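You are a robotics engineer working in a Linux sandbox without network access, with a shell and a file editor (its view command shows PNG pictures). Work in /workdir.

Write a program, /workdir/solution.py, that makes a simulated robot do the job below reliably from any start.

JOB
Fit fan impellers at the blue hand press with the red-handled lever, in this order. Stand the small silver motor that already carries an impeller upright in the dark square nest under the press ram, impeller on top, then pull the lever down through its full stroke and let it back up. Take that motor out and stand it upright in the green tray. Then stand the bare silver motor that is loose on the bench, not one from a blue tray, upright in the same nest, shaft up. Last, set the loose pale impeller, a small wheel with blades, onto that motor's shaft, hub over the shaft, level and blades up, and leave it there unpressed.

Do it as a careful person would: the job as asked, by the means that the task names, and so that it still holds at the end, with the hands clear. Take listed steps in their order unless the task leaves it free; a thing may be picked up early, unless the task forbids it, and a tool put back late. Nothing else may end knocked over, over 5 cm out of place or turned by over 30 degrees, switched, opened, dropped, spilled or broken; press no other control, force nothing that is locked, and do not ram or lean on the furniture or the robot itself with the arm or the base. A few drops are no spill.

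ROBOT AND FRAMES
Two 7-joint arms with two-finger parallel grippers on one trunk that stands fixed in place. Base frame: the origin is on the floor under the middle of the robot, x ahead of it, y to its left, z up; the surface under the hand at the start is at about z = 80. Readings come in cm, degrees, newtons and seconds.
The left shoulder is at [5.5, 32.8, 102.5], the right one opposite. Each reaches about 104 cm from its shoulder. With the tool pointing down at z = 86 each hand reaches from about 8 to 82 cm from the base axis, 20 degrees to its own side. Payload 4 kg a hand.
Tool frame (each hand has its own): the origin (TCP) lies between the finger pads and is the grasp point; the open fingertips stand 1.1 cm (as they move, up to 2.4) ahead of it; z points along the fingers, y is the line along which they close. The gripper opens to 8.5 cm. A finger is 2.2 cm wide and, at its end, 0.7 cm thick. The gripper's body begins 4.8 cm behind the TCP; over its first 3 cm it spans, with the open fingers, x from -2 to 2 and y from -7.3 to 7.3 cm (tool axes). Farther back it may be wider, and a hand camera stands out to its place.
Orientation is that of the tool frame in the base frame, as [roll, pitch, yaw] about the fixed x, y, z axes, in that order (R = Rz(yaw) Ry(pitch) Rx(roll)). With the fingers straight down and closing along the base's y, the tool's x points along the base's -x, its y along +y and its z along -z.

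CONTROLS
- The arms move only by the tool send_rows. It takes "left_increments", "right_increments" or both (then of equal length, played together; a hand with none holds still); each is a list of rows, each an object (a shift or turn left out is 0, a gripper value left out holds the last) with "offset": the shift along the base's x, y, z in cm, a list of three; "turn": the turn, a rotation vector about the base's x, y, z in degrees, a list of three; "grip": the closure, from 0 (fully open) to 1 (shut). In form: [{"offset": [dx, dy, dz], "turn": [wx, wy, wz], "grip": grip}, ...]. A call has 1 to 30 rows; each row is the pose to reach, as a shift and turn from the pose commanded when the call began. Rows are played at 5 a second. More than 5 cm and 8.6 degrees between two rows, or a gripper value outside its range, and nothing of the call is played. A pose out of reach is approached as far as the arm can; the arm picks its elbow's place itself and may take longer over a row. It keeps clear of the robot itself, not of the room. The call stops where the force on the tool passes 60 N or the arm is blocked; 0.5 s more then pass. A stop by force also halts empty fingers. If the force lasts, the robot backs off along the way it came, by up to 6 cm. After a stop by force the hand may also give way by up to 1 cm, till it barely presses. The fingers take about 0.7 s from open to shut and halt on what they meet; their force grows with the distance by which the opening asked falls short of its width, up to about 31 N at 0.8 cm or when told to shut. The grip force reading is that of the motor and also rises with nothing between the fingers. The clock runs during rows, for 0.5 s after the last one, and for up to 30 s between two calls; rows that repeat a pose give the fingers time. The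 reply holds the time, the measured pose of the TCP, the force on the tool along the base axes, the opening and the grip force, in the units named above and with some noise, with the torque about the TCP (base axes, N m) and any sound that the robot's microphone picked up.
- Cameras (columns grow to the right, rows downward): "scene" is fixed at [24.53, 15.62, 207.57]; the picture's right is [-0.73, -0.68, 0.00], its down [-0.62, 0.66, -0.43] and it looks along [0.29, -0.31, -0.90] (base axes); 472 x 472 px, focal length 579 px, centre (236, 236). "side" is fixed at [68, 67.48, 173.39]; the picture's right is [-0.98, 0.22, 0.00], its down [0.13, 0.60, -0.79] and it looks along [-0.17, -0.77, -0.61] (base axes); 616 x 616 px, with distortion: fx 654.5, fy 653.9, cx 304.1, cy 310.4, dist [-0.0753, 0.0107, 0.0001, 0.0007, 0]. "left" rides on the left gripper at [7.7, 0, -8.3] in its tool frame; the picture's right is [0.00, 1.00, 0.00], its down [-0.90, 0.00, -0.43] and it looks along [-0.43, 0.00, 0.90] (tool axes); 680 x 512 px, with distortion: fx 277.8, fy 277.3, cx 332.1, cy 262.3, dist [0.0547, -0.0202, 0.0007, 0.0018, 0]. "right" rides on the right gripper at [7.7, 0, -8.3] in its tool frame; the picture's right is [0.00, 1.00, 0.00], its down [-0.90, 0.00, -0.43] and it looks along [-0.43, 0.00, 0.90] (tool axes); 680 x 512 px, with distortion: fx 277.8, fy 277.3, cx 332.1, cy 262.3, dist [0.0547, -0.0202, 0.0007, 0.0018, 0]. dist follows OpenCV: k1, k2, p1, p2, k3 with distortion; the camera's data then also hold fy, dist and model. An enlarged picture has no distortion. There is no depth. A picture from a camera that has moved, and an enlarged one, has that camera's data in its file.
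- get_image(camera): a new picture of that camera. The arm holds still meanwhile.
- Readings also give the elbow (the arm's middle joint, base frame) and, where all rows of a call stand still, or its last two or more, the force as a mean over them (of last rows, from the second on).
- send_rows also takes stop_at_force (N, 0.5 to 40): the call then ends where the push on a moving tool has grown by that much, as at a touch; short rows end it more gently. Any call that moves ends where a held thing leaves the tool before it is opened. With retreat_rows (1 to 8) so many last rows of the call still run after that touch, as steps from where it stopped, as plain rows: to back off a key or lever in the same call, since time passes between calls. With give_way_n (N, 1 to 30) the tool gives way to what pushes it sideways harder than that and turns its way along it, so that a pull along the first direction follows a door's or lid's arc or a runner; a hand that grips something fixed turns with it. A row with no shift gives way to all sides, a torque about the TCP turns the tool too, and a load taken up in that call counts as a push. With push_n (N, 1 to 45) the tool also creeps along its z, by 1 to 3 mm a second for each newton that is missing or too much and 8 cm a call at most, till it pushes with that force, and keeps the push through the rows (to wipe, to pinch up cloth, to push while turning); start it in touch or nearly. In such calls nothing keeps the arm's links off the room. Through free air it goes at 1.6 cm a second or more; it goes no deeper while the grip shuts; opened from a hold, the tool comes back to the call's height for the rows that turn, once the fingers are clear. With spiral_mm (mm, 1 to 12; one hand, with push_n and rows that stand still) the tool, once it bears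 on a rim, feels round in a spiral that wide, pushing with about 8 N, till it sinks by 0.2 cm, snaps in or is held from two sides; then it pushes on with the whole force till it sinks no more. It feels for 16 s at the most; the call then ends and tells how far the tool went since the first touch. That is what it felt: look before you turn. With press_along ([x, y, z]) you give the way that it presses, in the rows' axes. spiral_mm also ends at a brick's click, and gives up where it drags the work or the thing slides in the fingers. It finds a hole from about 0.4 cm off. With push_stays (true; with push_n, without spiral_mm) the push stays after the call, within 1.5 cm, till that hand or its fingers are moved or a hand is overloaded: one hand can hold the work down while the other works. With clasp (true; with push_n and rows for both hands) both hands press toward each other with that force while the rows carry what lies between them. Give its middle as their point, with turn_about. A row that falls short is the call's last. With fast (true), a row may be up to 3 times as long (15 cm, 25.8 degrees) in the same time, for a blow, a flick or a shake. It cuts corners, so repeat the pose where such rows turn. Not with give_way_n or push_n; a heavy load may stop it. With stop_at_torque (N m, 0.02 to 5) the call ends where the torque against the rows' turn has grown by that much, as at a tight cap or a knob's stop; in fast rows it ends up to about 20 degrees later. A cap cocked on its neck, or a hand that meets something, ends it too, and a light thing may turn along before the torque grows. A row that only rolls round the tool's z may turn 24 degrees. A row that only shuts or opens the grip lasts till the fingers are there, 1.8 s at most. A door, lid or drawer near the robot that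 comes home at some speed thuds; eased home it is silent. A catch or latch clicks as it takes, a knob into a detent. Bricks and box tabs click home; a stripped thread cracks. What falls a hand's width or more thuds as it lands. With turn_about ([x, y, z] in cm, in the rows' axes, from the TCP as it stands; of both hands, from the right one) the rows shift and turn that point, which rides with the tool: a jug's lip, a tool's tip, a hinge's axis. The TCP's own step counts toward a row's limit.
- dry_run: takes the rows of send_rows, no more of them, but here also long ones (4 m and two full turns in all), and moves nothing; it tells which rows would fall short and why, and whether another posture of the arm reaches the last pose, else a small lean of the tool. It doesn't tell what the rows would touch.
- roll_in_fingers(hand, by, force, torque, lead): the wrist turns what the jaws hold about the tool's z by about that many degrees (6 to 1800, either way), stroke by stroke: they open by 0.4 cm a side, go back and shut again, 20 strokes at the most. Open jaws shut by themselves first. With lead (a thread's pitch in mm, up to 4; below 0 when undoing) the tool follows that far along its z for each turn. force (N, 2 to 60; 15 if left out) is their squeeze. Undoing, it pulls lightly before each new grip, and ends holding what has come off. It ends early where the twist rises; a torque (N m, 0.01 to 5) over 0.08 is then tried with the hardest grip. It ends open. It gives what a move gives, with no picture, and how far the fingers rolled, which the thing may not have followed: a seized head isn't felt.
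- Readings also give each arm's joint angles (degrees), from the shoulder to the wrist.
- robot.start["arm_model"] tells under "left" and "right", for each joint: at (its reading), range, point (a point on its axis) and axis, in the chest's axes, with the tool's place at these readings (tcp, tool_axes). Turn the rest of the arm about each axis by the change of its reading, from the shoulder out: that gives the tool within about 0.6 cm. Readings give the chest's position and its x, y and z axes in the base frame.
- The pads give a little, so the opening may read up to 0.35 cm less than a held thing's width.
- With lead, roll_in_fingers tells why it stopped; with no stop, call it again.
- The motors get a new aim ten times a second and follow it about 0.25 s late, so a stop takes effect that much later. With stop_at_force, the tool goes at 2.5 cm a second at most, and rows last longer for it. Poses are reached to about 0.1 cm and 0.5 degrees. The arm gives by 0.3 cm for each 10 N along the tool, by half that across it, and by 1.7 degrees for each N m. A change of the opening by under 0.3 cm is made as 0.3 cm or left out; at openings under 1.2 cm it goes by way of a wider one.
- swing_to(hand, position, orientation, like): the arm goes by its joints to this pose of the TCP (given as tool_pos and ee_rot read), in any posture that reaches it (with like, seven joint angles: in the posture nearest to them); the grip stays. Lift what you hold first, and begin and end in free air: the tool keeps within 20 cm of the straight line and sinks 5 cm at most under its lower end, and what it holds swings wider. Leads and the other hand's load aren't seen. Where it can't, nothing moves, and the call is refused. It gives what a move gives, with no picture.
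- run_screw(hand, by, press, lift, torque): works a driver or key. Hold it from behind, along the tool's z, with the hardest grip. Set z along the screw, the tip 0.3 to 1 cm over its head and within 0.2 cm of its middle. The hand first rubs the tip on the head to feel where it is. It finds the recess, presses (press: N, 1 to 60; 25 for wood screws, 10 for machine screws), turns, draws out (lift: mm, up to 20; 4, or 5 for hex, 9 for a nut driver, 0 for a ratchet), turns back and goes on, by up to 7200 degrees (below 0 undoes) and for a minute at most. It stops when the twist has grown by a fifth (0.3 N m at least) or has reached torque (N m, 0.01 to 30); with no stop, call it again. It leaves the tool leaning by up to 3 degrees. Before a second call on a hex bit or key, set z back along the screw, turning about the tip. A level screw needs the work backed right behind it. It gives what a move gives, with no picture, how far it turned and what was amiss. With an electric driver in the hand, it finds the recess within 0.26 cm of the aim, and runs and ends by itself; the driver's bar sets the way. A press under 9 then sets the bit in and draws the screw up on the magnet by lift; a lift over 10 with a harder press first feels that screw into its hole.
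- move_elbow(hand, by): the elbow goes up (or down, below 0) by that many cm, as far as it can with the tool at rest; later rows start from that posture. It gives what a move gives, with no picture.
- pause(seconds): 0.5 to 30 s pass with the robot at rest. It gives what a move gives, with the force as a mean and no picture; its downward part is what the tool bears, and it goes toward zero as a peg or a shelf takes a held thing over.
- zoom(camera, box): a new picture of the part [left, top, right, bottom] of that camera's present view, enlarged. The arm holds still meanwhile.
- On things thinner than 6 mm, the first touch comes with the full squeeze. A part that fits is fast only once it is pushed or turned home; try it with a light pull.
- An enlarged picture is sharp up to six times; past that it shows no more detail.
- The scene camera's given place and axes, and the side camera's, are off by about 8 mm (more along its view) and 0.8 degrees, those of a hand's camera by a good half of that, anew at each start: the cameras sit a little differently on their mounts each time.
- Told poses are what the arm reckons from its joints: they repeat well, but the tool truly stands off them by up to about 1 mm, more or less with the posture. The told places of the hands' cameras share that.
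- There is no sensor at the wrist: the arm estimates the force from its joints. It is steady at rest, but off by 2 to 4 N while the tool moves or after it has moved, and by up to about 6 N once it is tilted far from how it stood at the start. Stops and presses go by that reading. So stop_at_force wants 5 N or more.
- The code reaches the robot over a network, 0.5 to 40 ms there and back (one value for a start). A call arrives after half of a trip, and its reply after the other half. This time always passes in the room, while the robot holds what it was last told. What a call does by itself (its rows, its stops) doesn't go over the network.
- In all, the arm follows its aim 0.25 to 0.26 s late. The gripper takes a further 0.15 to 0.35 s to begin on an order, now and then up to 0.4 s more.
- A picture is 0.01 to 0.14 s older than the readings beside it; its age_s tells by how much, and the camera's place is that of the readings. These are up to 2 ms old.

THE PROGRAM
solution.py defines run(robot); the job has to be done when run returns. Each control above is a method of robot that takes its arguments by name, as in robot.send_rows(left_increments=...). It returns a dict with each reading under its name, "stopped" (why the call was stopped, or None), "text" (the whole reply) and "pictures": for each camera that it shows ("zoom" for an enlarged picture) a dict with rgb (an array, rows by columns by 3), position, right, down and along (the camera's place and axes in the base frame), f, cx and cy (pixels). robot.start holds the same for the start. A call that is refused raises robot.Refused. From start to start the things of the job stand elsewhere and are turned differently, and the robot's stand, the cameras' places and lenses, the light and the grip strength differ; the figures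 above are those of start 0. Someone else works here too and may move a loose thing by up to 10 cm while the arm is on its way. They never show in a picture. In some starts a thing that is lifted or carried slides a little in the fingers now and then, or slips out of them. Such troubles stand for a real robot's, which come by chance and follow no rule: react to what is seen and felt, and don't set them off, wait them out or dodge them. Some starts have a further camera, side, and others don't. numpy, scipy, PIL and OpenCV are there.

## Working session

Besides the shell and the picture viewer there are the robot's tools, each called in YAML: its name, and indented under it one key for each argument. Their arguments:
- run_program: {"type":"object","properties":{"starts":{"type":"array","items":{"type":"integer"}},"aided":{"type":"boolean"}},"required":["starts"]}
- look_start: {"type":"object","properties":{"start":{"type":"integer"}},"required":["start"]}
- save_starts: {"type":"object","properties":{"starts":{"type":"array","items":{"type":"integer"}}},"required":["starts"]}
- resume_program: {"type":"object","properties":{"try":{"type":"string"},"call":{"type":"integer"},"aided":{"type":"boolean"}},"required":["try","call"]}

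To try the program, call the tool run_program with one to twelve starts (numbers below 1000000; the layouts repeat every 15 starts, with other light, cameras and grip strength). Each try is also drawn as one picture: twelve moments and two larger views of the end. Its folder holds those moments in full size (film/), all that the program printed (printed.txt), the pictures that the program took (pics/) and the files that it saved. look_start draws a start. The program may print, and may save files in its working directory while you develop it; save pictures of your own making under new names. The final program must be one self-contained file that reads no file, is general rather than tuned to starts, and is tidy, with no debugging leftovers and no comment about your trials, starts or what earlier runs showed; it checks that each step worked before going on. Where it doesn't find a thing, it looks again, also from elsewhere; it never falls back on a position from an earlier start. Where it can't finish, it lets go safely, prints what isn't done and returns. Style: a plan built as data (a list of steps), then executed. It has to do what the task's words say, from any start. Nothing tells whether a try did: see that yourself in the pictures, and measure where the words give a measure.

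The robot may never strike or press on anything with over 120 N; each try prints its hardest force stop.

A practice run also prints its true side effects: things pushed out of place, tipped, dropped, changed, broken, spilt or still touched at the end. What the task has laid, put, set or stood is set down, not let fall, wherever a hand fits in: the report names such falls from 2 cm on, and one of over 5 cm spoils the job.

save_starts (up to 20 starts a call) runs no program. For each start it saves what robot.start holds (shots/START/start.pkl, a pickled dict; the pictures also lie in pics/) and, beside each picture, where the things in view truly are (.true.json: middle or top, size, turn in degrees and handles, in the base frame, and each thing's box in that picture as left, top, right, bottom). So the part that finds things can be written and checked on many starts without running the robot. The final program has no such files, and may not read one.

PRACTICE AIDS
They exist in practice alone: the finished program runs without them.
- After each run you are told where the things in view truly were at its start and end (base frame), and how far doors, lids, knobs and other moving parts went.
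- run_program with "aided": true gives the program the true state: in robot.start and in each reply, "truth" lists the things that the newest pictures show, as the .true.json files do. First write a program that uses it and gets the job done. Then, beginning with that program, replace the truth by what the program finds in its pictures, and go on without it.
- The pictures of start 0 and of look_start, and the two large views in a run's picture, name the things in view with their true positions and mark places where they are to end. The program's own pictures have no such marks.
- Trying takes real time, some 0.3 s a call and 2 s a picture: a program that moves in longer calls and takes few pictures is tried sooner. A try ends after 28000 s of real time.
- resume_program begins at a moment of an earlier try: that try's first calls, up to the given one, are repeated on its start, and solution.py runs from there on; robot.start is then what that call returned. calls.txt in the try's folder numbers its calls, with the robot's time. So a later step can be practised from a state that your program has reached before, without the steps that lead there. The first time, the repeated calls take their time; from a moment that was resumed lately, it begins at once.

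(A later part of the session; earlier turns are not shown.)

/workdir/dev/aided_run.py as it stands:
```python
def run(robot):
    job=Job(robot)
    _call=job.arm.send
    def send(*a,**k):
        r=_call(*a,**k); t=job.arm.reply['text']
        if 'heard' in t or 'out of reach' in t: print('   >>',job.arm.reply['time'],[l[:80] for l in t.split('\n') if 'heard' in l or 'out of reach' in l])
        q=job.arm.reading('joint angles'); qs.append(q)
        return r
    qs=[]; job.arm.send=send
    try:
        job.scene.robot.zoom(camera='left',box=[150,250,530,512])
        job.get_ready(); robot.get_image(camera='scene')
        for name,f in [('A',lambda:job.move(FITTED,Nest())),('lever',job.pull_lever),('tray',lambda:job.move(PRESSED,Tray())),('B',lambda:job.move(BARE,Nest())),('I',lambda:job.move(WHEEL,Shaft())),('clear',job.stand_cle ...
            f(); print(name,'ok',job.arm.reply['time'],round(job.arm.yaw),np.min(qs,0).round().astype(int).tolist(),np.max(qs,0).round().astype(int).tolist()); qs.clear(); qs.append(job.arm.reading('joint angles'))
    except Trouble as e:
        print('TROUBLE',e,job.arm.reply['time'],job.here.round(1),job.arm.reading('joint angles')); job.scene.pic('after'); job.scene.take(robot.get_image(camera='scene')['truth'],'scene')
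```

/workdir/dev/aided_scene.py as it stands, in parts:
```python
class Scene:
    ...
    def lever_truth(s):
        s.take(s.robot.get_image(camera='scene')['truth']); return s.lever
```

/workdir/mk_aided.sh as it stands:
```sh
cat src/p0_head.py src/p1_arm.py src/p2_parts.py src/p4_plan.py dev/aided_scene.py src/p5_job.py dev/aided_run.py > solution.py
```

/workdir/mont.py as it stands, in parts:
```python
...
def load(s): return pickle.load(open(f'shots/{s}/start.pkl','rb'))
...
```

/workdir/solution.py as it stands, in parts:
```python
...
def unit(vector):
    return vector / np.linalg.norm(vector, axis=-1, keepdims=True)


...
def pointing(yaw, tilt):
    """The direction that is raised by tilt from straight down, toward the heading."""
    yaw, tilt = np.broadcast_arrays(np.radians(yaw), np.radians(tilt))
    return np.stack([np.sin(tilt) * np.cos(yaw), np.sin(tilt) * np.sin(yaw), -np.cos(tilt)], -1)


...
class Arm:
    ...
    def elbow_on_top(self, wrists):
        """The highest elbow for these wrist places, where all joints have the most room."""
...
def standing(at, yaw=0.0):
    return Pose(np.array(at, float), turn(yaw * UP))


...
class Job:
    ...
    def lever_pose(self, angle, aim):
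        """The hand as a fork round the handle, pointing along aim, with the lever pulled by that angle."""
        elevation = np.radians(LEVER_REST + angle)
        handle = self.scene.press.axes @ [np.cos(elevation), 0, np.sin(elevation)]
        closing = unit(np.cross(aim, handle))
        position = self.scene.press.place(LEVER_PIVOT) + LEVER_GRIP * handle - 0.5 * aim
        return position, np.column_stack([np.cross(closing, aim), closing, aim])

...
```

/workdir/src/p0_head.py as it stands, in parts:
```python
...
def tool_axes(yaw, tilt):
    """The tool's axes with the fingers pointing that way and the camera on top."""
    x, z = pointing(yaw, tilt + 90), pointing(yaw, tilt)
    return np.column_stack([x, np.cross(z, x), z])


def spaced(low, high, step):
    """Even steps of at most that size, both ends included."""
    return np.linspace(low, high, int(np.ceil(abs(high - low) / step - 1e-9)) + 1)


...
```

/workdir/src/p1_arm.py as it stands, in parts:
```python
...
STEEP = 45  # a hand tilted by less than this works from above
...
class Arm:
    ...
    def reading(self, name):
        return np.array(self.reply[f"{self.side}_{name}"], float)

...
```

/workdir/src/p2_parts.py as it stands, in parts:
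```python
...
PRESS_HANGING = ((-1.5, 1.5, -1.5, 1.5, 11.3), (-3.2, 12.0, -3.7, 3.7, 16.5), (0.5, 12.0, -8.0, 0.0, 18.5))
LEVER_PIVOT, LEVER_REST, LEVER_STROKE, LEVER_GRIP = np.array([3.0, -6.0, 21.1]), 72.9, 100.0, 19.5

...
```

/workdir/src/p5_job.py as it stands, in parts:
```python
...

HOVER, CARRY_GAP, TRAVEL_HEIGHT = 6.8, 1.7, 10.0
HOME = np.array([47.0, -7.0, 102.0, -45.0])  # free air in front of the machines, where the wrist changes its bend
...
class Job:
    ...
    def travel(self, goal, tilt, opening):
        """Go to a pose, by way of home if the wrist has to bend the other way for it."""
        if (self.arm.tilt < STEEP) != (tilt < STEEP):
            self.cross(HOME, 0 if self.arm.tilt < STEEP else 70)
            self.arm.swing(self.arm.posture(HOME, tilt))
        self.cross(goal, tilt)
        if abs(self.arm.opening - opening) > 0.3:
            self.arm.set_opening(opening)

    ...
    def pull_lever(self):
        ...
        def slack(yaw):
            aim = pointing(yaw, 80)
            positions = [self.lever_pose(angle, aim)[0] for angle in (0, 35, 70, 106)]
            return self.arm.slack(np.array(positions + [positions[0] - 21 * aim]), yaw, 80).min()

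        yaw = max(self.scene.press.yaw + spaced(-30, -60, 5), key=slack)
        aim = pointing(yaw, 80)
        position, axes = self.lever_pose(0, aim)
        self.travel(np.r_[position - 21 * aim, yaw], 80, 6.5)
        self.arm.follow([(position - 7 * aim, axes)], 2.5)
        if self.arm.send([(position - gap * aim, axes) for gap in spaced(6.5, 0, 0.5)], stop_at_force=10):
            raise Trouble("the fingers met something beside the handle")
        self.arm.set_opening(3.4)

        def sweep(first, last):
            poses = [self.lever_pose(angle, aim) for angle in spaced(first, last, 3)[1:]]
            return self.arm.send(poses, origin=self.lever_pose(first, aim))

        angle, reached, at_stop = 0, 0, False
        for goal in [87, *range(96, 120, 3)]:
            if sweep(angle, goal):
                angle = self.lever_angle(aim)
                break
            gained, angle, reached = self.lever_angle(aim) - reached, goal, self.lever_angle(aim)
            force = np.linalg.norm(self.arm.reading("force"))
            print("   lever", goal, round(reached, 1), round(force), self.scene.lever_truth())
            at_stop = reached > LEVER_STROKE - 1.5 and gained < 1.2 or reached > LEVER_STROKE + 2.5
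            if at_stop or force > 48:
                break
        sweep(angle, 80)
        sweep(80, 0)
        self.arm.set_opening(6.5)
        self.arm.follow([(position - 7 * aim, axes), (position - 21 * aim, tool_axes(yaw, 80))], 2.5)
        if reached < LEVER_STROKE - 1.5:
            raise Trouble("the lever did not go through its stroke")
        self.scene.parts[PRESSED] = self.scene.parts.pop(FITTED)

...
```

run_program:
  starts: [1,2,14]
  aided: true

```text
start 1: the program ran to its end; ended at 171 s after 127 calls; force stops 0; side effects: none; picture: runs/017_start1/film.png
truly, at the start (base frame, cm): motor with loose impeller middle [65.6, 19.3, 82.6], turned 137.0 degrees; arbor press nest top [68.0, 8.0, 83.8], turned -90.0 degrees; arbor press lever middle [74.5, 2.0, 116.3], turned to -0.0 degrees (shut 0.0, open 100.0); passed tray top [37.9, -22.1, 80.4], turned 90.0 degrees; untested small motor middle [51.5, 6.1, 82.6], turned 90.0 degrees; unchecked impeller middle [39.9, -3.9, 80.8], turned -77.0 degrees; passed tray middle [37.9, -22.1, 81.5], turned 90.0 degrees; motor reject tray middle [40.0, -48.1, 82.5], turned 0.0 degrees; motor tester ram middle [70.0, -25.0, 103.9], slid to 0.0 (shut 0.0, open 8.5); arbor press ram middle [68.0, 8.0, 106.5], slid to -0.0 (shut 0.0, open 6.0); motor tester power switch middle [67.5, -37.7, 84.8], turned to 0.0 degrees (shut 0.0, open 70.0); impeller middle [65.6, 19.3, 85.5], slid to 0.0 (shut 0.0, open 0.5); motor tester start button middle [68.1, -43.0, 84.5], slid to -0.0 (shut 0.0, open 0.4)
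truly, at the end (base frame, cm): motor with loose impeller middle [41.1, -26.3, 83.0], turned 149.0 degrees; arbor press nest top [68.0, 8.0, 83.8], turned -90.0 degrees; arbor press lever middle [74.5, 2.0, 116.3], turned to -0.0 degrees (shut 0.0, open 100.0); passed tray top [37.9, -22.1, 80.4], turned 90.0 degrees; untested small motor middle [68.1, 8.0, 86.4], turned 145.0 degrees; unchecked impeller middle [68.1, 8.0, 89.9], turned 4.0 degrees; arbor press ram middle [68.0, 8.0, 106.5], slid to 0.0 (shut 0.0, open 6.0); motor tester ram middle [70.0, -25.0, 103.9], slid to 0.0 (shut 0.0, open 8.5); passed tray middle [37.9, -22.1, 81.5], turned 90.0 degrees; impeller middle [41.1, -26.3, 85.4], slid to 0.5 (shut 0.0, open 0.5); motor bench tools drawer middle [42.0, -18.0, 69.0], slid to 0.0 (shut 0.0, open 35.2); to check tray middle [38.0, -73.1, 81.5], turned -90.0 degrees; motor reject tray middle [40.0, -48.1, 82.5], turned 0.0 degrees
truly, parts that move: arbor press lever turns from 0 (shut) to 100 (open) degrees: -0 at the start, -0 to 99.9 on the way, -0 at the end; motor tester ram slides from 0 (shut) to 85 (open) mm: 0 at the start, 0 to 0 on the way, 0 at the end; arbor press ram slides from 0 (shut) to 60 (open) mm: -0 at the start, -0 to 60 on the way, 0 at the end; motor tester power switch turns from 0 (shut) to 70 (open) degrees: 0 at the start, 0 to 0 on the way, 0 at the end; impeller slides from 0 (shut) to 5 (open) mm: 0 at the start, 0 to 5 on the way, 5 at the end; motor tester start button slides from 0 (shut) to 4 (open) mm: -0 at the start, -0 to -0 on the way, -0 at the end; impeller balancer power switch turns from 0 (shut) to 70 (open) degrees: 0 at the start, 0 to 0 on the way, 0 at the end; motor bench tools drawer slides from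 0 (shut) to 352 (open) mm: 0 at the start, 0 to 0 on the way, 0 at the end
A ok 56.3 -15 [-12, 26, -26, 56, -15, -77, -55] [56, 63, 8, 122, 95, 86, 6]
   lever 87 86.9 2 86.4
   lever 96 94.7 6 94.1
   >> 75.8 ['heard: thud']
   lever 99 97.8 6 97.2
   lever 102 100.1 10 99.4
   lever 105 100.9 20 99.9
lever ok 89.8 -60 [-13, 16, -3, 68, -15, -78, -94] [26, 42, 6, 131, 94, -54, 72]
tray ok 118.0 -63 [-13, 24, -10, 82, -4, -78, -76] [50, 59, 6, 123, 94, -54, 7]
B ok 142.6 -10 [1, 42, -10, 119, -26, -75, -6] [49, 58, 3, 129, 68, -55, 12]
I ok 169.6 -4 [3, 39, -17, 115, -45, -61, -2] [29, 57, -6, 130, 73, -52, 25]
clear ok 170.9 -4 [29, 32, -18, 126, -53, -63, 20] [33, 39, -15, 133, -45, -60, 20]

start 2: the program ran to its end; ended at 194 s after 154 calls; force stops 0; side effects: none; picture: runs/017_start2/film.png
truly, at the start (base frame, cm): motor with loose impeller middle [56.8, 9.9, 82.6], turned 165.0 degrees; arbor press nest top [68.0, 3.0, 83.8], turned -90.0 degrees; arbor press lever middle [74.5, -3.0, 116.3], turned to -0.0 degrees (shut 0.0, open 100.0); passed tray top [50.0, -42.3, 80.4], turned -102.0 degrees; untested small motor middle [64.5, -7.0, 82.6], turned 7.0 degrees; unchecked impeller middle [50.0, -22.0, 80.8], turned -64.0 degrees; motor tester ram middle [70.0, -30.0, 103.9], slid to 0.0 (shut 0.0, open 8.5); passed tray middle [50.0, -42.3, 81.5], turned -102.0 degrees; impeller middle [56.8, 9.9, 85.5], slid to 0.0 (shut 0.0, open 0.5); motor tester power switch middle [67.5, -42.7, 84.8], turned to 0.0 degrees (shut 0.0, open 70.0); arbor press ram middle [68.0, 3.0, 106.5], slid to -0.0 (shut 0.0, open 6.0); motor tester start button middle [68.1, -48.0, 84.5], slid to -0.0 (shut 0.0, open 0.4)
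truly, at the end (base frame, cm): motor with loose impeller middle [52.2, -47.0, 83.0], turned 111.0 degrees; arbor press nest top [68.0, 3.0, 83.8], turned -90.0 degrees; arbor press lever middle [74.5, -3.0, 116.3], turned to -0.0 degrees (shut 0.0, open 100.0); passed tray top [50.0, -42.3, 80.4], turned -102.0 degrees; untested small motor middle [68.0, 3.0, 86.4], turned 19.0 degrees; unchecked impeller middle [68.0, 3.0, 89.9], turned -42.0 degrees; arbor press ram middle [68.0, 3.0, 106.5], slid to 0.0 (shut 0.0, open 6.0); motor tester ram middle [70.0, -30.0, 103.9], slid to 0.0 (shut 0.0, open 8.5); motor bench tools drawer middle [42.0, -23.0, 69.0], slid to 0.0 (shut 0.0, open 35.2); motor reject tray middle [40.0, -68.7, 82.5], turned 0.0 degrees
truly, parts that move: arbor press lever turns from 0 (shut) to 100 (open) degrees: -0 at the start, -0 to 99.8 on the way, -0 at the end; motor tester ram slides from 0 (shut) to 85 (open) mm: 0 at the start, 0 to 0 on the way, 0 at the end; impeller slides from 0 (shut) to 5 (open) mm: 0 at the start, 0 to 5 on the way, 5 at the end; motor tester power switch turns from 0 (shut) to 70 (open) degrees: 0 at the start, 0 to 0 on the way, 0 at the end; arbor press ram slides from 0 (shut) to 60 (open) mm: -0 at the start, -0 to 59.9 on the way, 0 at the end; motor tester start button slides from 0 (shut) to 4 (open) mm: -0 at the start, -0 to -0 on the way, -0 at the end; impeller balancer power switch turns from 0 (shut) to 70 (open) degrees: 0 at the start, 0 to 0 on the way, 0 at the end; motor bench tools drawer slides from 0 (shut) to 352 (open) mm: 0 at the start, 0 to 0 on the way, 0 at the end
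A ok 54.7 5 [33, 26, -25, 56, -64, -71, -55] [56, 58, 8, 130, 23, 86, 24]
   lever 87 87.1 5 86.1
   lever 96 94.7 6 93.8
   >> 75.5 ['heard: thud']
   lever 99 97.9 7 97.0
   lever 102 100.2 10 99.3
   lever 105 100.8 20 99.8
lever ok 89.9 -60 [0, 17, 8, 66, -64, -75, -97] [51, 47, 18, 130, 90, -50, 69]
   SLID pressed motor [-0.12  0.11  0.08] 1.9999999999999472
tray ok 119.7 -71 [0, 22, -19, 62, -20, -75, -76] [55, 75, 17, 117, 90, -20, 1]
B ok 166.1 -10 [28, 43, -19, 64, -59, -62, -6] [59, 68, 5, 119, 30, -20, 21]
I ok 193.1 -8 [41, 38, -3, 105, -46, -55, 10] [63, 58, 6, 123, -33, -41, 20]
clear ok 194.5 -8 [47, 31, 4, 123, -49, -51, 11] [53, 38, 5, 131, -42, -49, 14]

start 14: the program ran to its end; ended at 183 s after 137 calls; force stops 0; side effects: none; picture: runs/017_start14/film.png
truly, at the start (base frame, cm): motor with loose impeller middle [66.6, 20.7, 82.6], turned -122.0 degrees; arbor press nest top [83.0, 13.0, 83.8], turned -90.0 degrees; arbor press lever middle [89.5, 7.0, 116.3], turned to -0.0 degrees (shut 0.0, open 100.0); passed tray top [57.6, -26.4, 80.4], turned 14.0 degrees; untested small motor middle [54.6, 21.7, 82.6], turned 120.0 degrees; unchecked impeller middle [54.6, -9.0, 80.8], turned 91.0 degrees; passed tray middle [57.6, -26.4, 81.5], turned 14.0 degrees; impeller middle [66.6, 20.7, 85.5], slid to 0.0 (shut 0.0, open 0.5); motor reject tray middle [58.4, -52.0, 82.5], turned 0.0 degrees
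truly, at the end (base frame, cm): motor with loose impeller middle [66.3, -27.5, 83.0], turned -118.0 degrees; arbor press nest top [83.0, 13.0, 83.8], turned -90.0 degrees; arbor press lever middle [89.5, 7.0, 116.3], turned to -0.0 degrees (shut 0.0, open 100.0); passed tray top [57.6, -26.4, 80.4], turned 14.0 degrees; untested small motor middle [83.1, 13.0, 86.4], turned 106.0 degrees; unchecked impeller middle [83.1, 13.0, 89.9], turned 91.0 degrees; arbor press ram middle [83.0, 13.0, 106.5], slid to 0.0 (shut 0.0, open 6.0); motor tester ram middle [85.0, -20.0, 103.9], slid to 0.0 (shut 0.0, open 8.5); motor bench tools drawer middle [57.0, -13.0, 69.0], slid to 0.0 (shut 0.0, open 35.2); impeller middle [66.3, -27.5, 85.4], slid to 0.5 (shut 0.0, open 0.5); passed tray middle [57.6, -26.4, 81.5], turned 14.0 degrees
truly, parts that move: arbor press lever turns from 0 (shut) to 100 (open) degrees: -0 at the start, -0 to 100 on the way, -0 at the end; impeller slides from 0 (shut) to 5 (open) mm: 0 at the start, 0 to 5 on the way, 5 at the end; arbor press ram slides from 0 (shut) to 60 (open) mm: -0 at the start, -0 to 60 on the way, 0 at the end; motor bench tools drawer slides from 0 (shut) to 352 (open) mm: 0 at the start, 0 to 0 on the way, 0 at the end; motor tester ram slides from 0 (shut) to 85 (open) mm: 0 at the start, 0 to 0 on the way, 0 at the end; motor tester power switch turns from 0 (shut) to 70 (open) degrees: 0 at the start, 0 to 0 on the way, 0 at the end; motor tester start button slides from 0 (shut) to 4 (open) mm: -0 at the start, -0 to -0 on the way, -0 at the end; impeller balancer power switch turns from 0 (shut) to 70 (open) degrees: 0 at the start, 0 to 0 on the way, 0 at the end
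   MOVED motor with the loose impeller [66.6 20.7 79.9] [73.4 27.6 79.9] 0 wide
A ok 61.3 -15 [-10, 26, -25, 57, -107, -70, -54] [56, 59, 8, 119, 22, 86, 39]
   lever 87 86.9 3 86.3
   lever 96 94.9 8 94.4
   >> 80.3 ['heard: thud']
   lever 99 98.0 8 97.5
   lever 102 99.9 13 99.4
   lever 105 100.6 24 100.0
lever ok 94.0 -35 [-45, 23, -110, 50, -3, -37, -110] [8, 71, -9, 119, 169, 44, 9]
tray ok 125.9 -12 [-45, 54, -110, 62, 96, 34, -150] [49, 101, -25, 96, 164, 72, -31]
B ok 152.1 10 [10, 51, -34, 64, 108, 60, -175] [48, 68, -26, 130, 134, 102, -120]
I ok 181.5 0 [10, 45, -42, 86, 107, 34, -155] [54, 60, -7, 104, 140, 86, -129]
clear ok 182.9 0 [19, 37, -11, 104, 136, 43, -153] [21, 45, -10, 114, 139, 46, -152]
```

View /workdir/runs/017_start14/film.png

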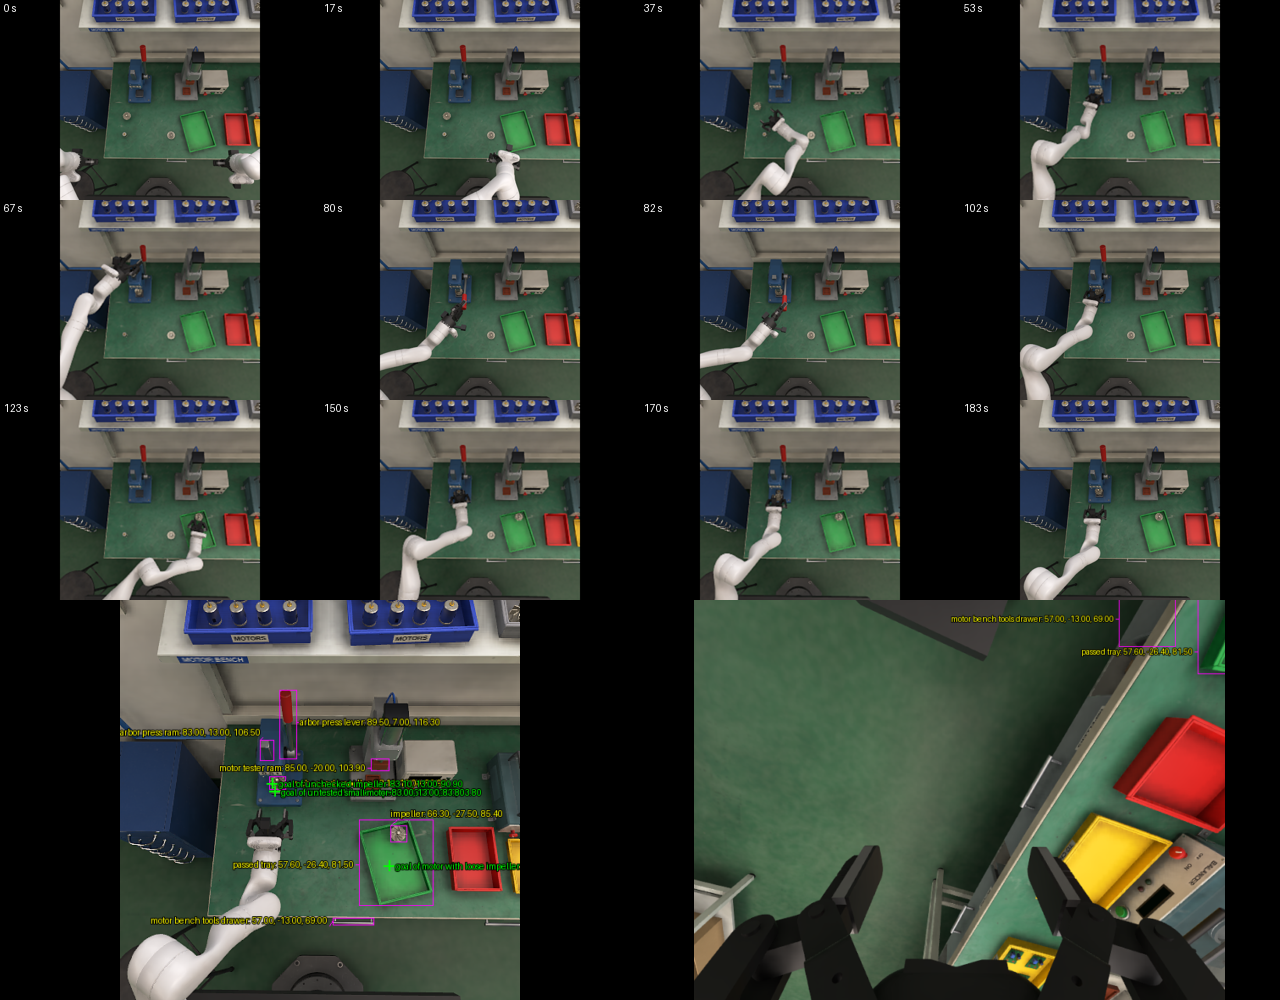

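```bash
cd /workdir; sed -n 25,70p runs/017_start14/calls.txt | tr '\n' ';'; cat > dev/t_lever.py <<'E'
import pickle,sys,time,json,glob
exec(open('solution.py').read())
class R: pass
np.set_printoptions(linewidth=200,precision=1,suppress=True)
r=R(); r.start=pickle.load(open(f'shots/14/start.pkl','rb'))
r.start['truth']=[t for f in glob.glob(f'shots/14/pics/*.true.json') for t in json.load(open(f))['things']]
j=Job(r); a=j.arm
for N in [(68,3),(68,13),(73,23),(78,8),(78,18),(83,13),(83,3)]:
    j.scene.press=standing([*N,83.8]); print(N)
    for tilt in (80,90):
      for yaw in (-20,-30,-40,-50,-60):
        aim=pointing(yaw,tilt); P=[j.lever_pose(x,aim)[0] for x in (0,35,70,106)]; P=np.array([P[0]-21*aim,P[0]-10*aim]+P)
        W=P-31*aim; f=unit(W-a.elbow_on_top(W)); 
        print('  ',tilt,yaw,'span',np.linalg.norm(W-a.shoulder,axis=1),'bend',np.degrees(np.arccos(f@aim)),'fore dep',-np.degrees(np.arcsin(f[:,2])))
E
python3 dev/t_lever.py
```

```text
25 42.2 s zoom;26 42.2 s get_image;27 43.1 s send_rows;28 46.2 s send_rows;29 47.7 s send_rows;30 51.7 s send_rows;31 51.7 s zoom;32 53.0 s send_rows;33 53.0 s zoom;34 54.0 s send_rows;35 54.0 s zoom;36 54.9 s send_rows;37 54.9 s zoom;38 55.8 s send_rows;39 58.1 s send_rows;40 59.4 s send_rows;41 61.3 s send_rows;42 61.3 s get_image;43 61.3 s zoom;44 61.4 s get_image;45 65.7 s send_rows;46 67.4 s send_rows;47 70.7 s send_rows;48 72.0 s send_rows;49 78.4 s send_rows;50 78.4 s get_image;51 79.5 s send_rows;52 79.5 s get_image;53 80.3 s send_rows;54 80.3 s get_image;55 81.0 s send_rows;56 81.0 s get_image;57 81.8 s send_rows;58 81.8 s get_image;59 84.2 s send_rows;60 90.3 s send_rows;61 91.6 s send_rows;62 94.0 s send_rows;63 98.5 s send_rows;64 102.4 s move_elbow;65 102.4 s get_image;66 102.4 s zoom;67 102.4 s get_image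;68 103.3 s send_rows;69 106.5 s send_rows;70 108.0 s send_rows;(68, 3)
   80 -20 span [41.9 48.5 55.8 47.5 38.2 31.5] bend [21.7 18.7 14.5 25.  42.2 63.3] fore dep [22.3 23.4 20.  26.6 42.8 68.8]
   80 -30 span [41.4 48.2 55.6 46.7 36.5 29.1] bend [15.2 15.  11.5 17.2 35.  62.4] fore dep [22.3 23.6 20.2 27.1 43.6 71.5]
   80 -40 span [43.8 49.9 56.7 47.2 36.4 28.6] bend [35.9 28.3 22.7 22.6 34.5 62.3] fore dep [22.1 22.6 19.1 26.8 43.7 72.2]
   80 -50 span [48.7 53.3 59.  49.1 37.9 29.9] bend [54.5 43.8 36.3 35.  41.  62.7] fore dep [20.5 20.1 16.6 25.6 42.9 70.6]
   80 -60 span [55.2 58.2 62.4 52.1 40.7 32.9] bend [69.3 58.1 49.9 48.1 50.6 64.2] fore dep [16.1 15.6 12.4 23.4 41.2 67.2]
   90 -20 span [35.3 44.2 53.  44.3 35.3 30.1] bend [44.9 38.9 31.  41.1 60.  82.8] fore dep [41.4 36.7 29.2 36.7 54.3 81. ]
   90 -30 span [34.7 43.8 52.7 43.4 33.5 27.6] bend [42.5 37.5 29.9 37.4 56.6 85.2] fore dep [41.6 36.9 29.4 37.3 55.8 85. ]
   90 -40 span [37.6 45.7 53.9 44.  33.3 27. ] bend [52.1 43.5 35.  39.9 56.3 86. ] fore dep [40.5 35.6 28.2 36.9 55.9 85.9]
   90 -50 span [43.2 49.5 56.4 46.  35.  28.4] bend [64.1 53.2 43.9 47.1 59.4 84.2] fore dep [37.3 32.5 25.5 35.4 54.6 83.6]
   90 -60 span [50.6 54.7 60.  49.3 38.  31.6] bend [74.8 63.7 54.3 56.5 64.7 82. ] fore dep [31.4 27.4 21.2 32.7 52.1 78.8]
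(68, 13)
   80 -20 span [38.6 44.9 52.  43.1 32.4 24.2] bend [11.7 15.1 13.3 19.8 37.8 68.6] fore dep [21.7 25.1 23.3 28.8 45.2 77.6]
   80 -30 span [40.2 46.  52.7 43.3 32.  23.3] bend [31.2 25.1 20.6 22.1 35.7 68.8] fore dep [22.1 24.7 22.8 28.8 45.3 78.8]
   80 -40 span [44.4 48.9 54.7 44.9 33.3 24.5] bend [52.2 40.9 33.5 34.  42.1 68.5] fore dep [22.  23.1 21.  28.1 44.9 77.3]
   80 -50 span [50.5 53.4 57.8 47.7 36.  27.4] bend [67.9 55.6 46.8 47.3 52.2 68.8] fore dep [19.5 20.  17.9 26.5 43.9 73.6]
   80 -60 span [57.7 58.9 61.7 51.4 39.7 31.6] bend [80.6 68.9 59.8 59.9 62.4 70.7] fore dep [13.9 14.8 13.2 24.  41.9 68.6]
   90 -20 span [31.4 40.2 49.  39.5 29.  22.5] bend [42.1 39.2 32.8 40.2 60.4 94. ] fore dep [42.1 39.2 32.8 39.7 59.  85.6]
   90 -30 span [33.3 41.4 49.8 39.8 28.6 21.5] bend [50.3 43.4 36.  41.2 59.4 96.5] fore dep [41.9 38.5 32.2 39.6 59.2 83.5]
   90 -40 span [38.3 44.7 51.9 41.5 30.  22.8] bend [63.5 52.7 43.7 47.9 62.3 93.4] fore dep [40.2 36.3 30.2 38.6 58.3 86.3]
   90 -50 span [45.4 49.7 55.2 44.6 33.  26. ] bend [74.7 63.1 53.4 57.1 67.5 88.4] fore dep [35.8 32.3 26.8 36.5 56.1 87.7]
   90 -60 span [53.4 55.6 59.4 48.6 37.1 30.4] bend [84.4 73.3 63.7 66.8 73.8 85.7] fore dep [28.7 26.4 21.9 33.4 52.9 80.5]
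(73, 23)
   80 -20 span [41.  47.3 54.3 44.5 32.9 24. ] bend [25.9 21.6 17.4 21.2 35.8 68. ] fore dep [22.3 24.1 21.4 28.2 45.1 77.9]
   80 -30 span [44.7 49.9 56.1 46.  34.3 25.5] bend [47.1 37.  30.2 32.8 42.8 67.8] fore dep [21.9 22.6 19.7 27.5 44.6 75.9]
   80 -40 span [50.6 54.1 59.  48.8 37.1 28.8] bend [63.6 52.  43.7 46.  52.9 68.5] fore dep [19.5 19.4 16.7 25.8 43.3 72. ]
   80 -50 span [57.7 59.5 62.8 52.4 40.9 33.1] bend [77.  65.6 56.9 58.7 63.  70.9] fore dep [13.9 14.2 11.9 23.1 41.1 66.9]
   80 -60 span [65.5 65.6 67.2 56.8 45.4 38.1] bend [89.1 78.5 69.8 70.5 72.6 75.1] fore dep [ 4.2  5.9  4.7 19.1 37.7 61.3]
   90 -20 span [34.2 42.8 51.4 41.1 29.5 22.2] bend [47.2 40.9 33.4 40.3 59.  94.9] fore dep [41.7 37.6 30.7 38.8 58.6 85.1]
   90 -30 span [38.7 45.8 53.3 42.8 31.1 23.9] bend [59.6 49.4 40.6 46.7 62.2 91.3] fore dep [40.  35.5 28.8 37.8 57.5 88.5]
   90 -40 span [45.4 50.4 56.4 45.7 34.2 27.4] bend [71.1 59.7 50.2 55.8 67.6 87. ] fore dep [35.8 31.7 25.5 35.7 55.2 85.3]
   90 -50 span [53.3 56.2 60.4 49.7 38.4 32. ] bend [81.1 70.1 60.6 65.5 73.9 85.1] fore dep [28.8 25.8 20.6 32.4 51.7 78.2]
   90 -60 span [61.8 62.7 65.1 54.3 43.2 37.2] bend [90.6 80.4 71.3 75.2 80.7 86.1] fore dep [18.6 17.4 13.6 27.9 47.3 70.9]
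(78, 8)
   80 -20 span [46.4 54.  61.9 52.3 41.8 34.6] bend [11.6  9.6  3.3 14.6 32.7 56.5] fore dep [21.5 19.5 13.1 23.2 40.5 65.2]
   80 -30 span [47.6 54.9 62.4 52.5 41.4 34. ] bend [24.  18.8 14.2 16.3 31.1 56. ] fore dep [21.  18.8 12.3 23.1 40.7 66. ]
   80 -40 span [51.5 57.6 64.3 54.  42.6 35. ] bend [42.7 34.4 28.8 28.1 36.3 56.8] fore dep [18.9 16.2  9.7 21.8 39.9 64.8]
   80 -50 span [57.4 61.8 67.2 56.6 45.2 37.7] bend [59.  49.6 43.4 41.5 45.4 59. ] fore dep [14.2 11.3  4.7 19.2 38.  61.8]
   80 -60 span [64.6 67.2 71.  60.3 48.8 41.5] bend [73.4 64.2 58.2 54.6 55.7 62.9] fore dep [ 5.5  3.  -4.6 15.2 34.9 57.4]
   90 -20 span [40.4 50.1 59.3 49.4 39.1 33.3] bend [39.2 32.  22.1 33.3 52.4 76.9] fore dep [39.1 31.9 22.1 32.7 51.1 76.3]
   90 -30 span [41.8 51.  59.9 49.5 38.7 32.6] bend [43.6 35.2 25.5 34.  51.7 77.3] fore dep [38.3 31.1 21.3 32.5 51.5 77.3]
   90 -40 span [46.2 53.9 61.8 51.1 40.  33.7] bend [54.  43.9 34.5 40.2 54.2 76.7] fore dep [35.2 28.2 18.7 31.1 50.3 75.7]
   90 -50 span [52.8 58.5 64.9 54.  42.7 36.5] bend [65.1 54.6 45.4 49.3 59.3 76. ] fore dep [29.3 23.  13.9 28.3 47.8 71.8]
   90 -60 span [60.7 64.3 68.9 57.8 46.6 40.5] bend [75.8 65.7 57.1 59.5 65.9 76.7] fore dep [20.2 14.9  5.9 23.9 44.  66.4]
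(78, 18)
   80 -20 span [44.6 51.8 59.4 49.3 38.  29.9] bend [18.3 15.4 10.6 16.4 32.9 60.6] fore dep [22.  21.3 16.2 25.4 42.9 70.6]
   80 -30 span [47.6 53.9 60.8 50.5 38.9 30.8] bend [38.  30.  24.3 26.2 37.1 61. ] fore dep [21.  19.6 14.5 24.6 42.3 69.6]
   80 -40 span [52.9 57.7 63.3 52.9 41.2 33.3] bend [55.3 45.3 38.4 39.3 45.9 62.3] fore dep [17.9 16.1 11.1 22.7 40.9 66.7]
   80 -50 span [59.7 62.7 66.9 56.3 44.7 37.1] bend [69.9 59.7 52.4 52.3 56.  65.3] fore dep [11.8 10.2  5.3 19.6 38.3 62.4]
   80 -60 span [67.5 68.6 71.2 60.4 49.  41.8] bend [83.3 73.7 66.7 64.8 66.1 70. ] fore dep [ 0.7  0.1 -5.  15.  34.7 57.1]
   90 -20 span [38.4 47.7 56.7 46.2 35.  28.4] bend [42.4 35.5 26.7 35.7 54.6 83.7] fore dep [40.2 34.  25.2 35.3 54.6 83.7]
   90 -30 span [41.9 50.  58.2 47.4 36.  29.3] bend [52.1 42.7 33.5 40.6 56.5 82.7] fore dep [38.2 32.  23.5 34.3 53.8 82.2]
   90 -40 span [47.9 54.1 60.9 50.  38.5 32. ] bend [63.5 52.8 43.4 49.  61.2 80.8] fore dep [33.8 28.1 19.9 32.1 51.6 78.2]
   90 -50 span [55.5 59.5 64.6 53.7 42.3 36. ] bend [74.1 63.6 54.4 58.8 67.4 80.1] fore dep [26.6 21.8 14.3 28.6 48.2 72.5]
   90 -60 span [63.8 65.8 69.1 58.1 46.9 40.9] bend [84.3 74.4 65.7 68.9 74.5 81.6] fore dep [15.6 12.3  5.4 23.6 43.7 65.9]
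(83, 13)
   80 -20 span [49.  56.8 64.8 54.7 43.6 36.3] bend [12.8  9.1  5.1 11.2 29.3 53.5] fore dep [20.4 17.   8.9 21.1 39.2 63.4]
   80 -30 span [51.3 58.4 65.9 55.5 44.1 36.6] bend [30.4 23.9 20.1 20.  31.7 53.8] fore dep [19.  15.3  7.1 20.4 38.8 63. ]
   80 -40 span [56.1 61.8 68.1 57.5 46.  38.6] bend [48.  39.7 35.1 33.3 39.6 55.7] fore dep [15.4 11.4  2.7 18.3 37.3 60.7]
   80 -50 span [62.5 66.5 71.5 60.7 49.2 42. ] bend [63.6 55.  50.6 46.9 49.6 59.3] fore dep [ 8.4  4.2 -6.1 14.7 34.5 56.9]
   80 -60 span [70.1 72.3 75.6 64.7 53.2 46.3] bend [78.6 71.  67.1 60.1 60.2 64.6] fore dep [ -5.2 -10.9 -20.6   9.1  30.6  51.9]
   90 -20 span [43.2 53.  62.3 51.8 41.  35. ] bend [38.1 29.7 18.7 30.4 49.5 74. ] fore dep [37.3 29.1 18.  30.4 49.4 73.9]
   90 -30 span [45.9 54.8 63.4 52.7 41.5 35.3] bend [45.4 35.9 25.8 34.2 50.6 73.9] fore dep [35.4 27.3 16.2 29.6 48.9 73.4]
   90 -40 span [51.2 58.4 65.8 54.9 43.6 37.4] bend [56.3 46.  36.7 42.3 54.7 73.5] fore dep [30.9 23.2 12.2 27.3 47.  70.6]
   90 -50 span [58.4 63.5 69.3 58.2 46.9 40.9] bend [67.4 57.2 48.7 52.3 60.9 74. ] fore dep [23.2 16.2  4.9 23.5 43.7 65.9]
   90 -60 span [66.6 69.5 73.6 62.4 51.2 45.4] bend [78.3 68.8 62.5 62.9 68.4 76.3] fore dep [ 10.9   4.3 -16.6  17.8  39.1  59.9]
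(83, 3)
   80 -20 span [51.6 59.7 67.8 58.3 48.  41.5] bend [10.4  5.9  7.6 11.6 29.1 49.5] fore dep [18.8 13.9  3.4 17.5 35.6 57.5]
   80 -30 span [52.3 60.2 68.2 58.2 47.5 40.6] bend [18.  13.3 13.2 10.1 26.1 48.5] fore dep [18.4 13.4  2.7 17.6 36.1 58.5]
   80 -40 span [55.6 62.5 69.7 59.4 48.3 41.3] bend [36.3 29.6 27.8 22.9 30.6 49.4] fore dep [15.8 10.4 -0.9 16.2 35.3 57.6]
   80 -50 span [61.1 66.5 72.4 61.9 50.6 43.6] bend [53.2 45.6 44.3 36.9 39.6 52.2] fore dep [ 10.2   4.4 -10.2  13.2  33.2  55. ]
   80 -60 span [68.1 71.6 76.1 65.3 54.  47.1] bend [68.9 62.1 60.1 50.7 50.3 57.1] fore dep [ -0.6  -8.2 -20.4   8.1  29.8  50.9]
   90 -20 span [46.1 56.1 65.4 55.6 45.6 40.3] bend [35.7 26.3 13.5 28.  47.  68. ] fore dep [35.2 25.9 12.9 26.6 45.  66.7]
   90 -30 span [46.9 56.6 65.8 55.5 45.  39.4] bend [38.  28.4 16.6 27.5 45.7 67.9] fore dep [34.6 25.3 12.4 26.7 45.6 67.9]
   90 -40 span [50.7 59.1 67.4 56.8 46.  40.2] bend [47.3 37.1 27.4 33.5 47.8 68. ] fore dep [31.4 22.3  9.2 25.2 44.7 66.9]
   90 -50 span [56.7 63.3 70.3 59.4 48.4 42.5] bend [58.5 48.3 40.  42.9 52.8 68.5] fore dep [25.1 16.4  2.4 22.1 42.2 63.7]
   90 -60 span [64.3 68.8 74.1 63.  51.9 46.2] bend [69.8 60.3 54.8 53.7 59.8 70.3] fore dep [ 14.8   6.2 -16.5  17.   38.3  58.9]
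```

```bash
cd /workdir; python3 - <<'E'
s=open('src/p5_job.py').read()
s=s.replace("pointing(yaw, 80)","pointing(yaw, LEVER_TILT)").replace("yaw, 80).min()","yaw, LEVER_TILT).min()").replace("yaw], 80, 6.5)","yaw], LEVER_TILT, 6.5)").replace("tool_axes(yaw, 80)","tool_axes(yaw, LEVER_TILT)")
s=s.replace("HOVER, CARRY_GAP, TRAVEL_HEIGHT = 6.8, 1.7, 10.0","HOVER, CARRY_GAP, TRAVEL_HEIGHT, LEVER_TILT = 6.8, 1.7, 10.0, 87")
s=s.replace("spaced(first, last, 3)[1:]]","spaced(first, last, 3 if last < 90 else 0.75)[1:]]")
s=s.replace('''            print("   lever", goal, round(reached, 1), round(force), self.scene.lever_truth())\n''','''            self.lever_log = (goal, round(reached, 1), round(force))\n''')
s=s.replace("range(96, 120, 3)","range(99, 120, 3)")
s=s.replace('''        if (self.arm.tilt < STEEP) != (tilt < STEEP):
''','''        angles = self.arm.reading("joint angles")
        if (angles[5] > 0) != (tilt < STEEP) or abs(angles[4]) > 135:
''')
open('src/p5_job.py','w').write(s)
s=open('src/p2_parts.py').read().replace("72.9, 100.0, 19.5","72.9, 100.0, 20.5"); open('src/p2_parts.py','w').write(s)
s=open('dev/aided_run.py').read().replace("f(); print(name,'ok',","f(); print(name,'ok',job.lever_log if name=='lever' else '',"); open('dev/aided_run.py','w').write(s)
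E
sh mk_aided.sh
```

```text
(no output)
```

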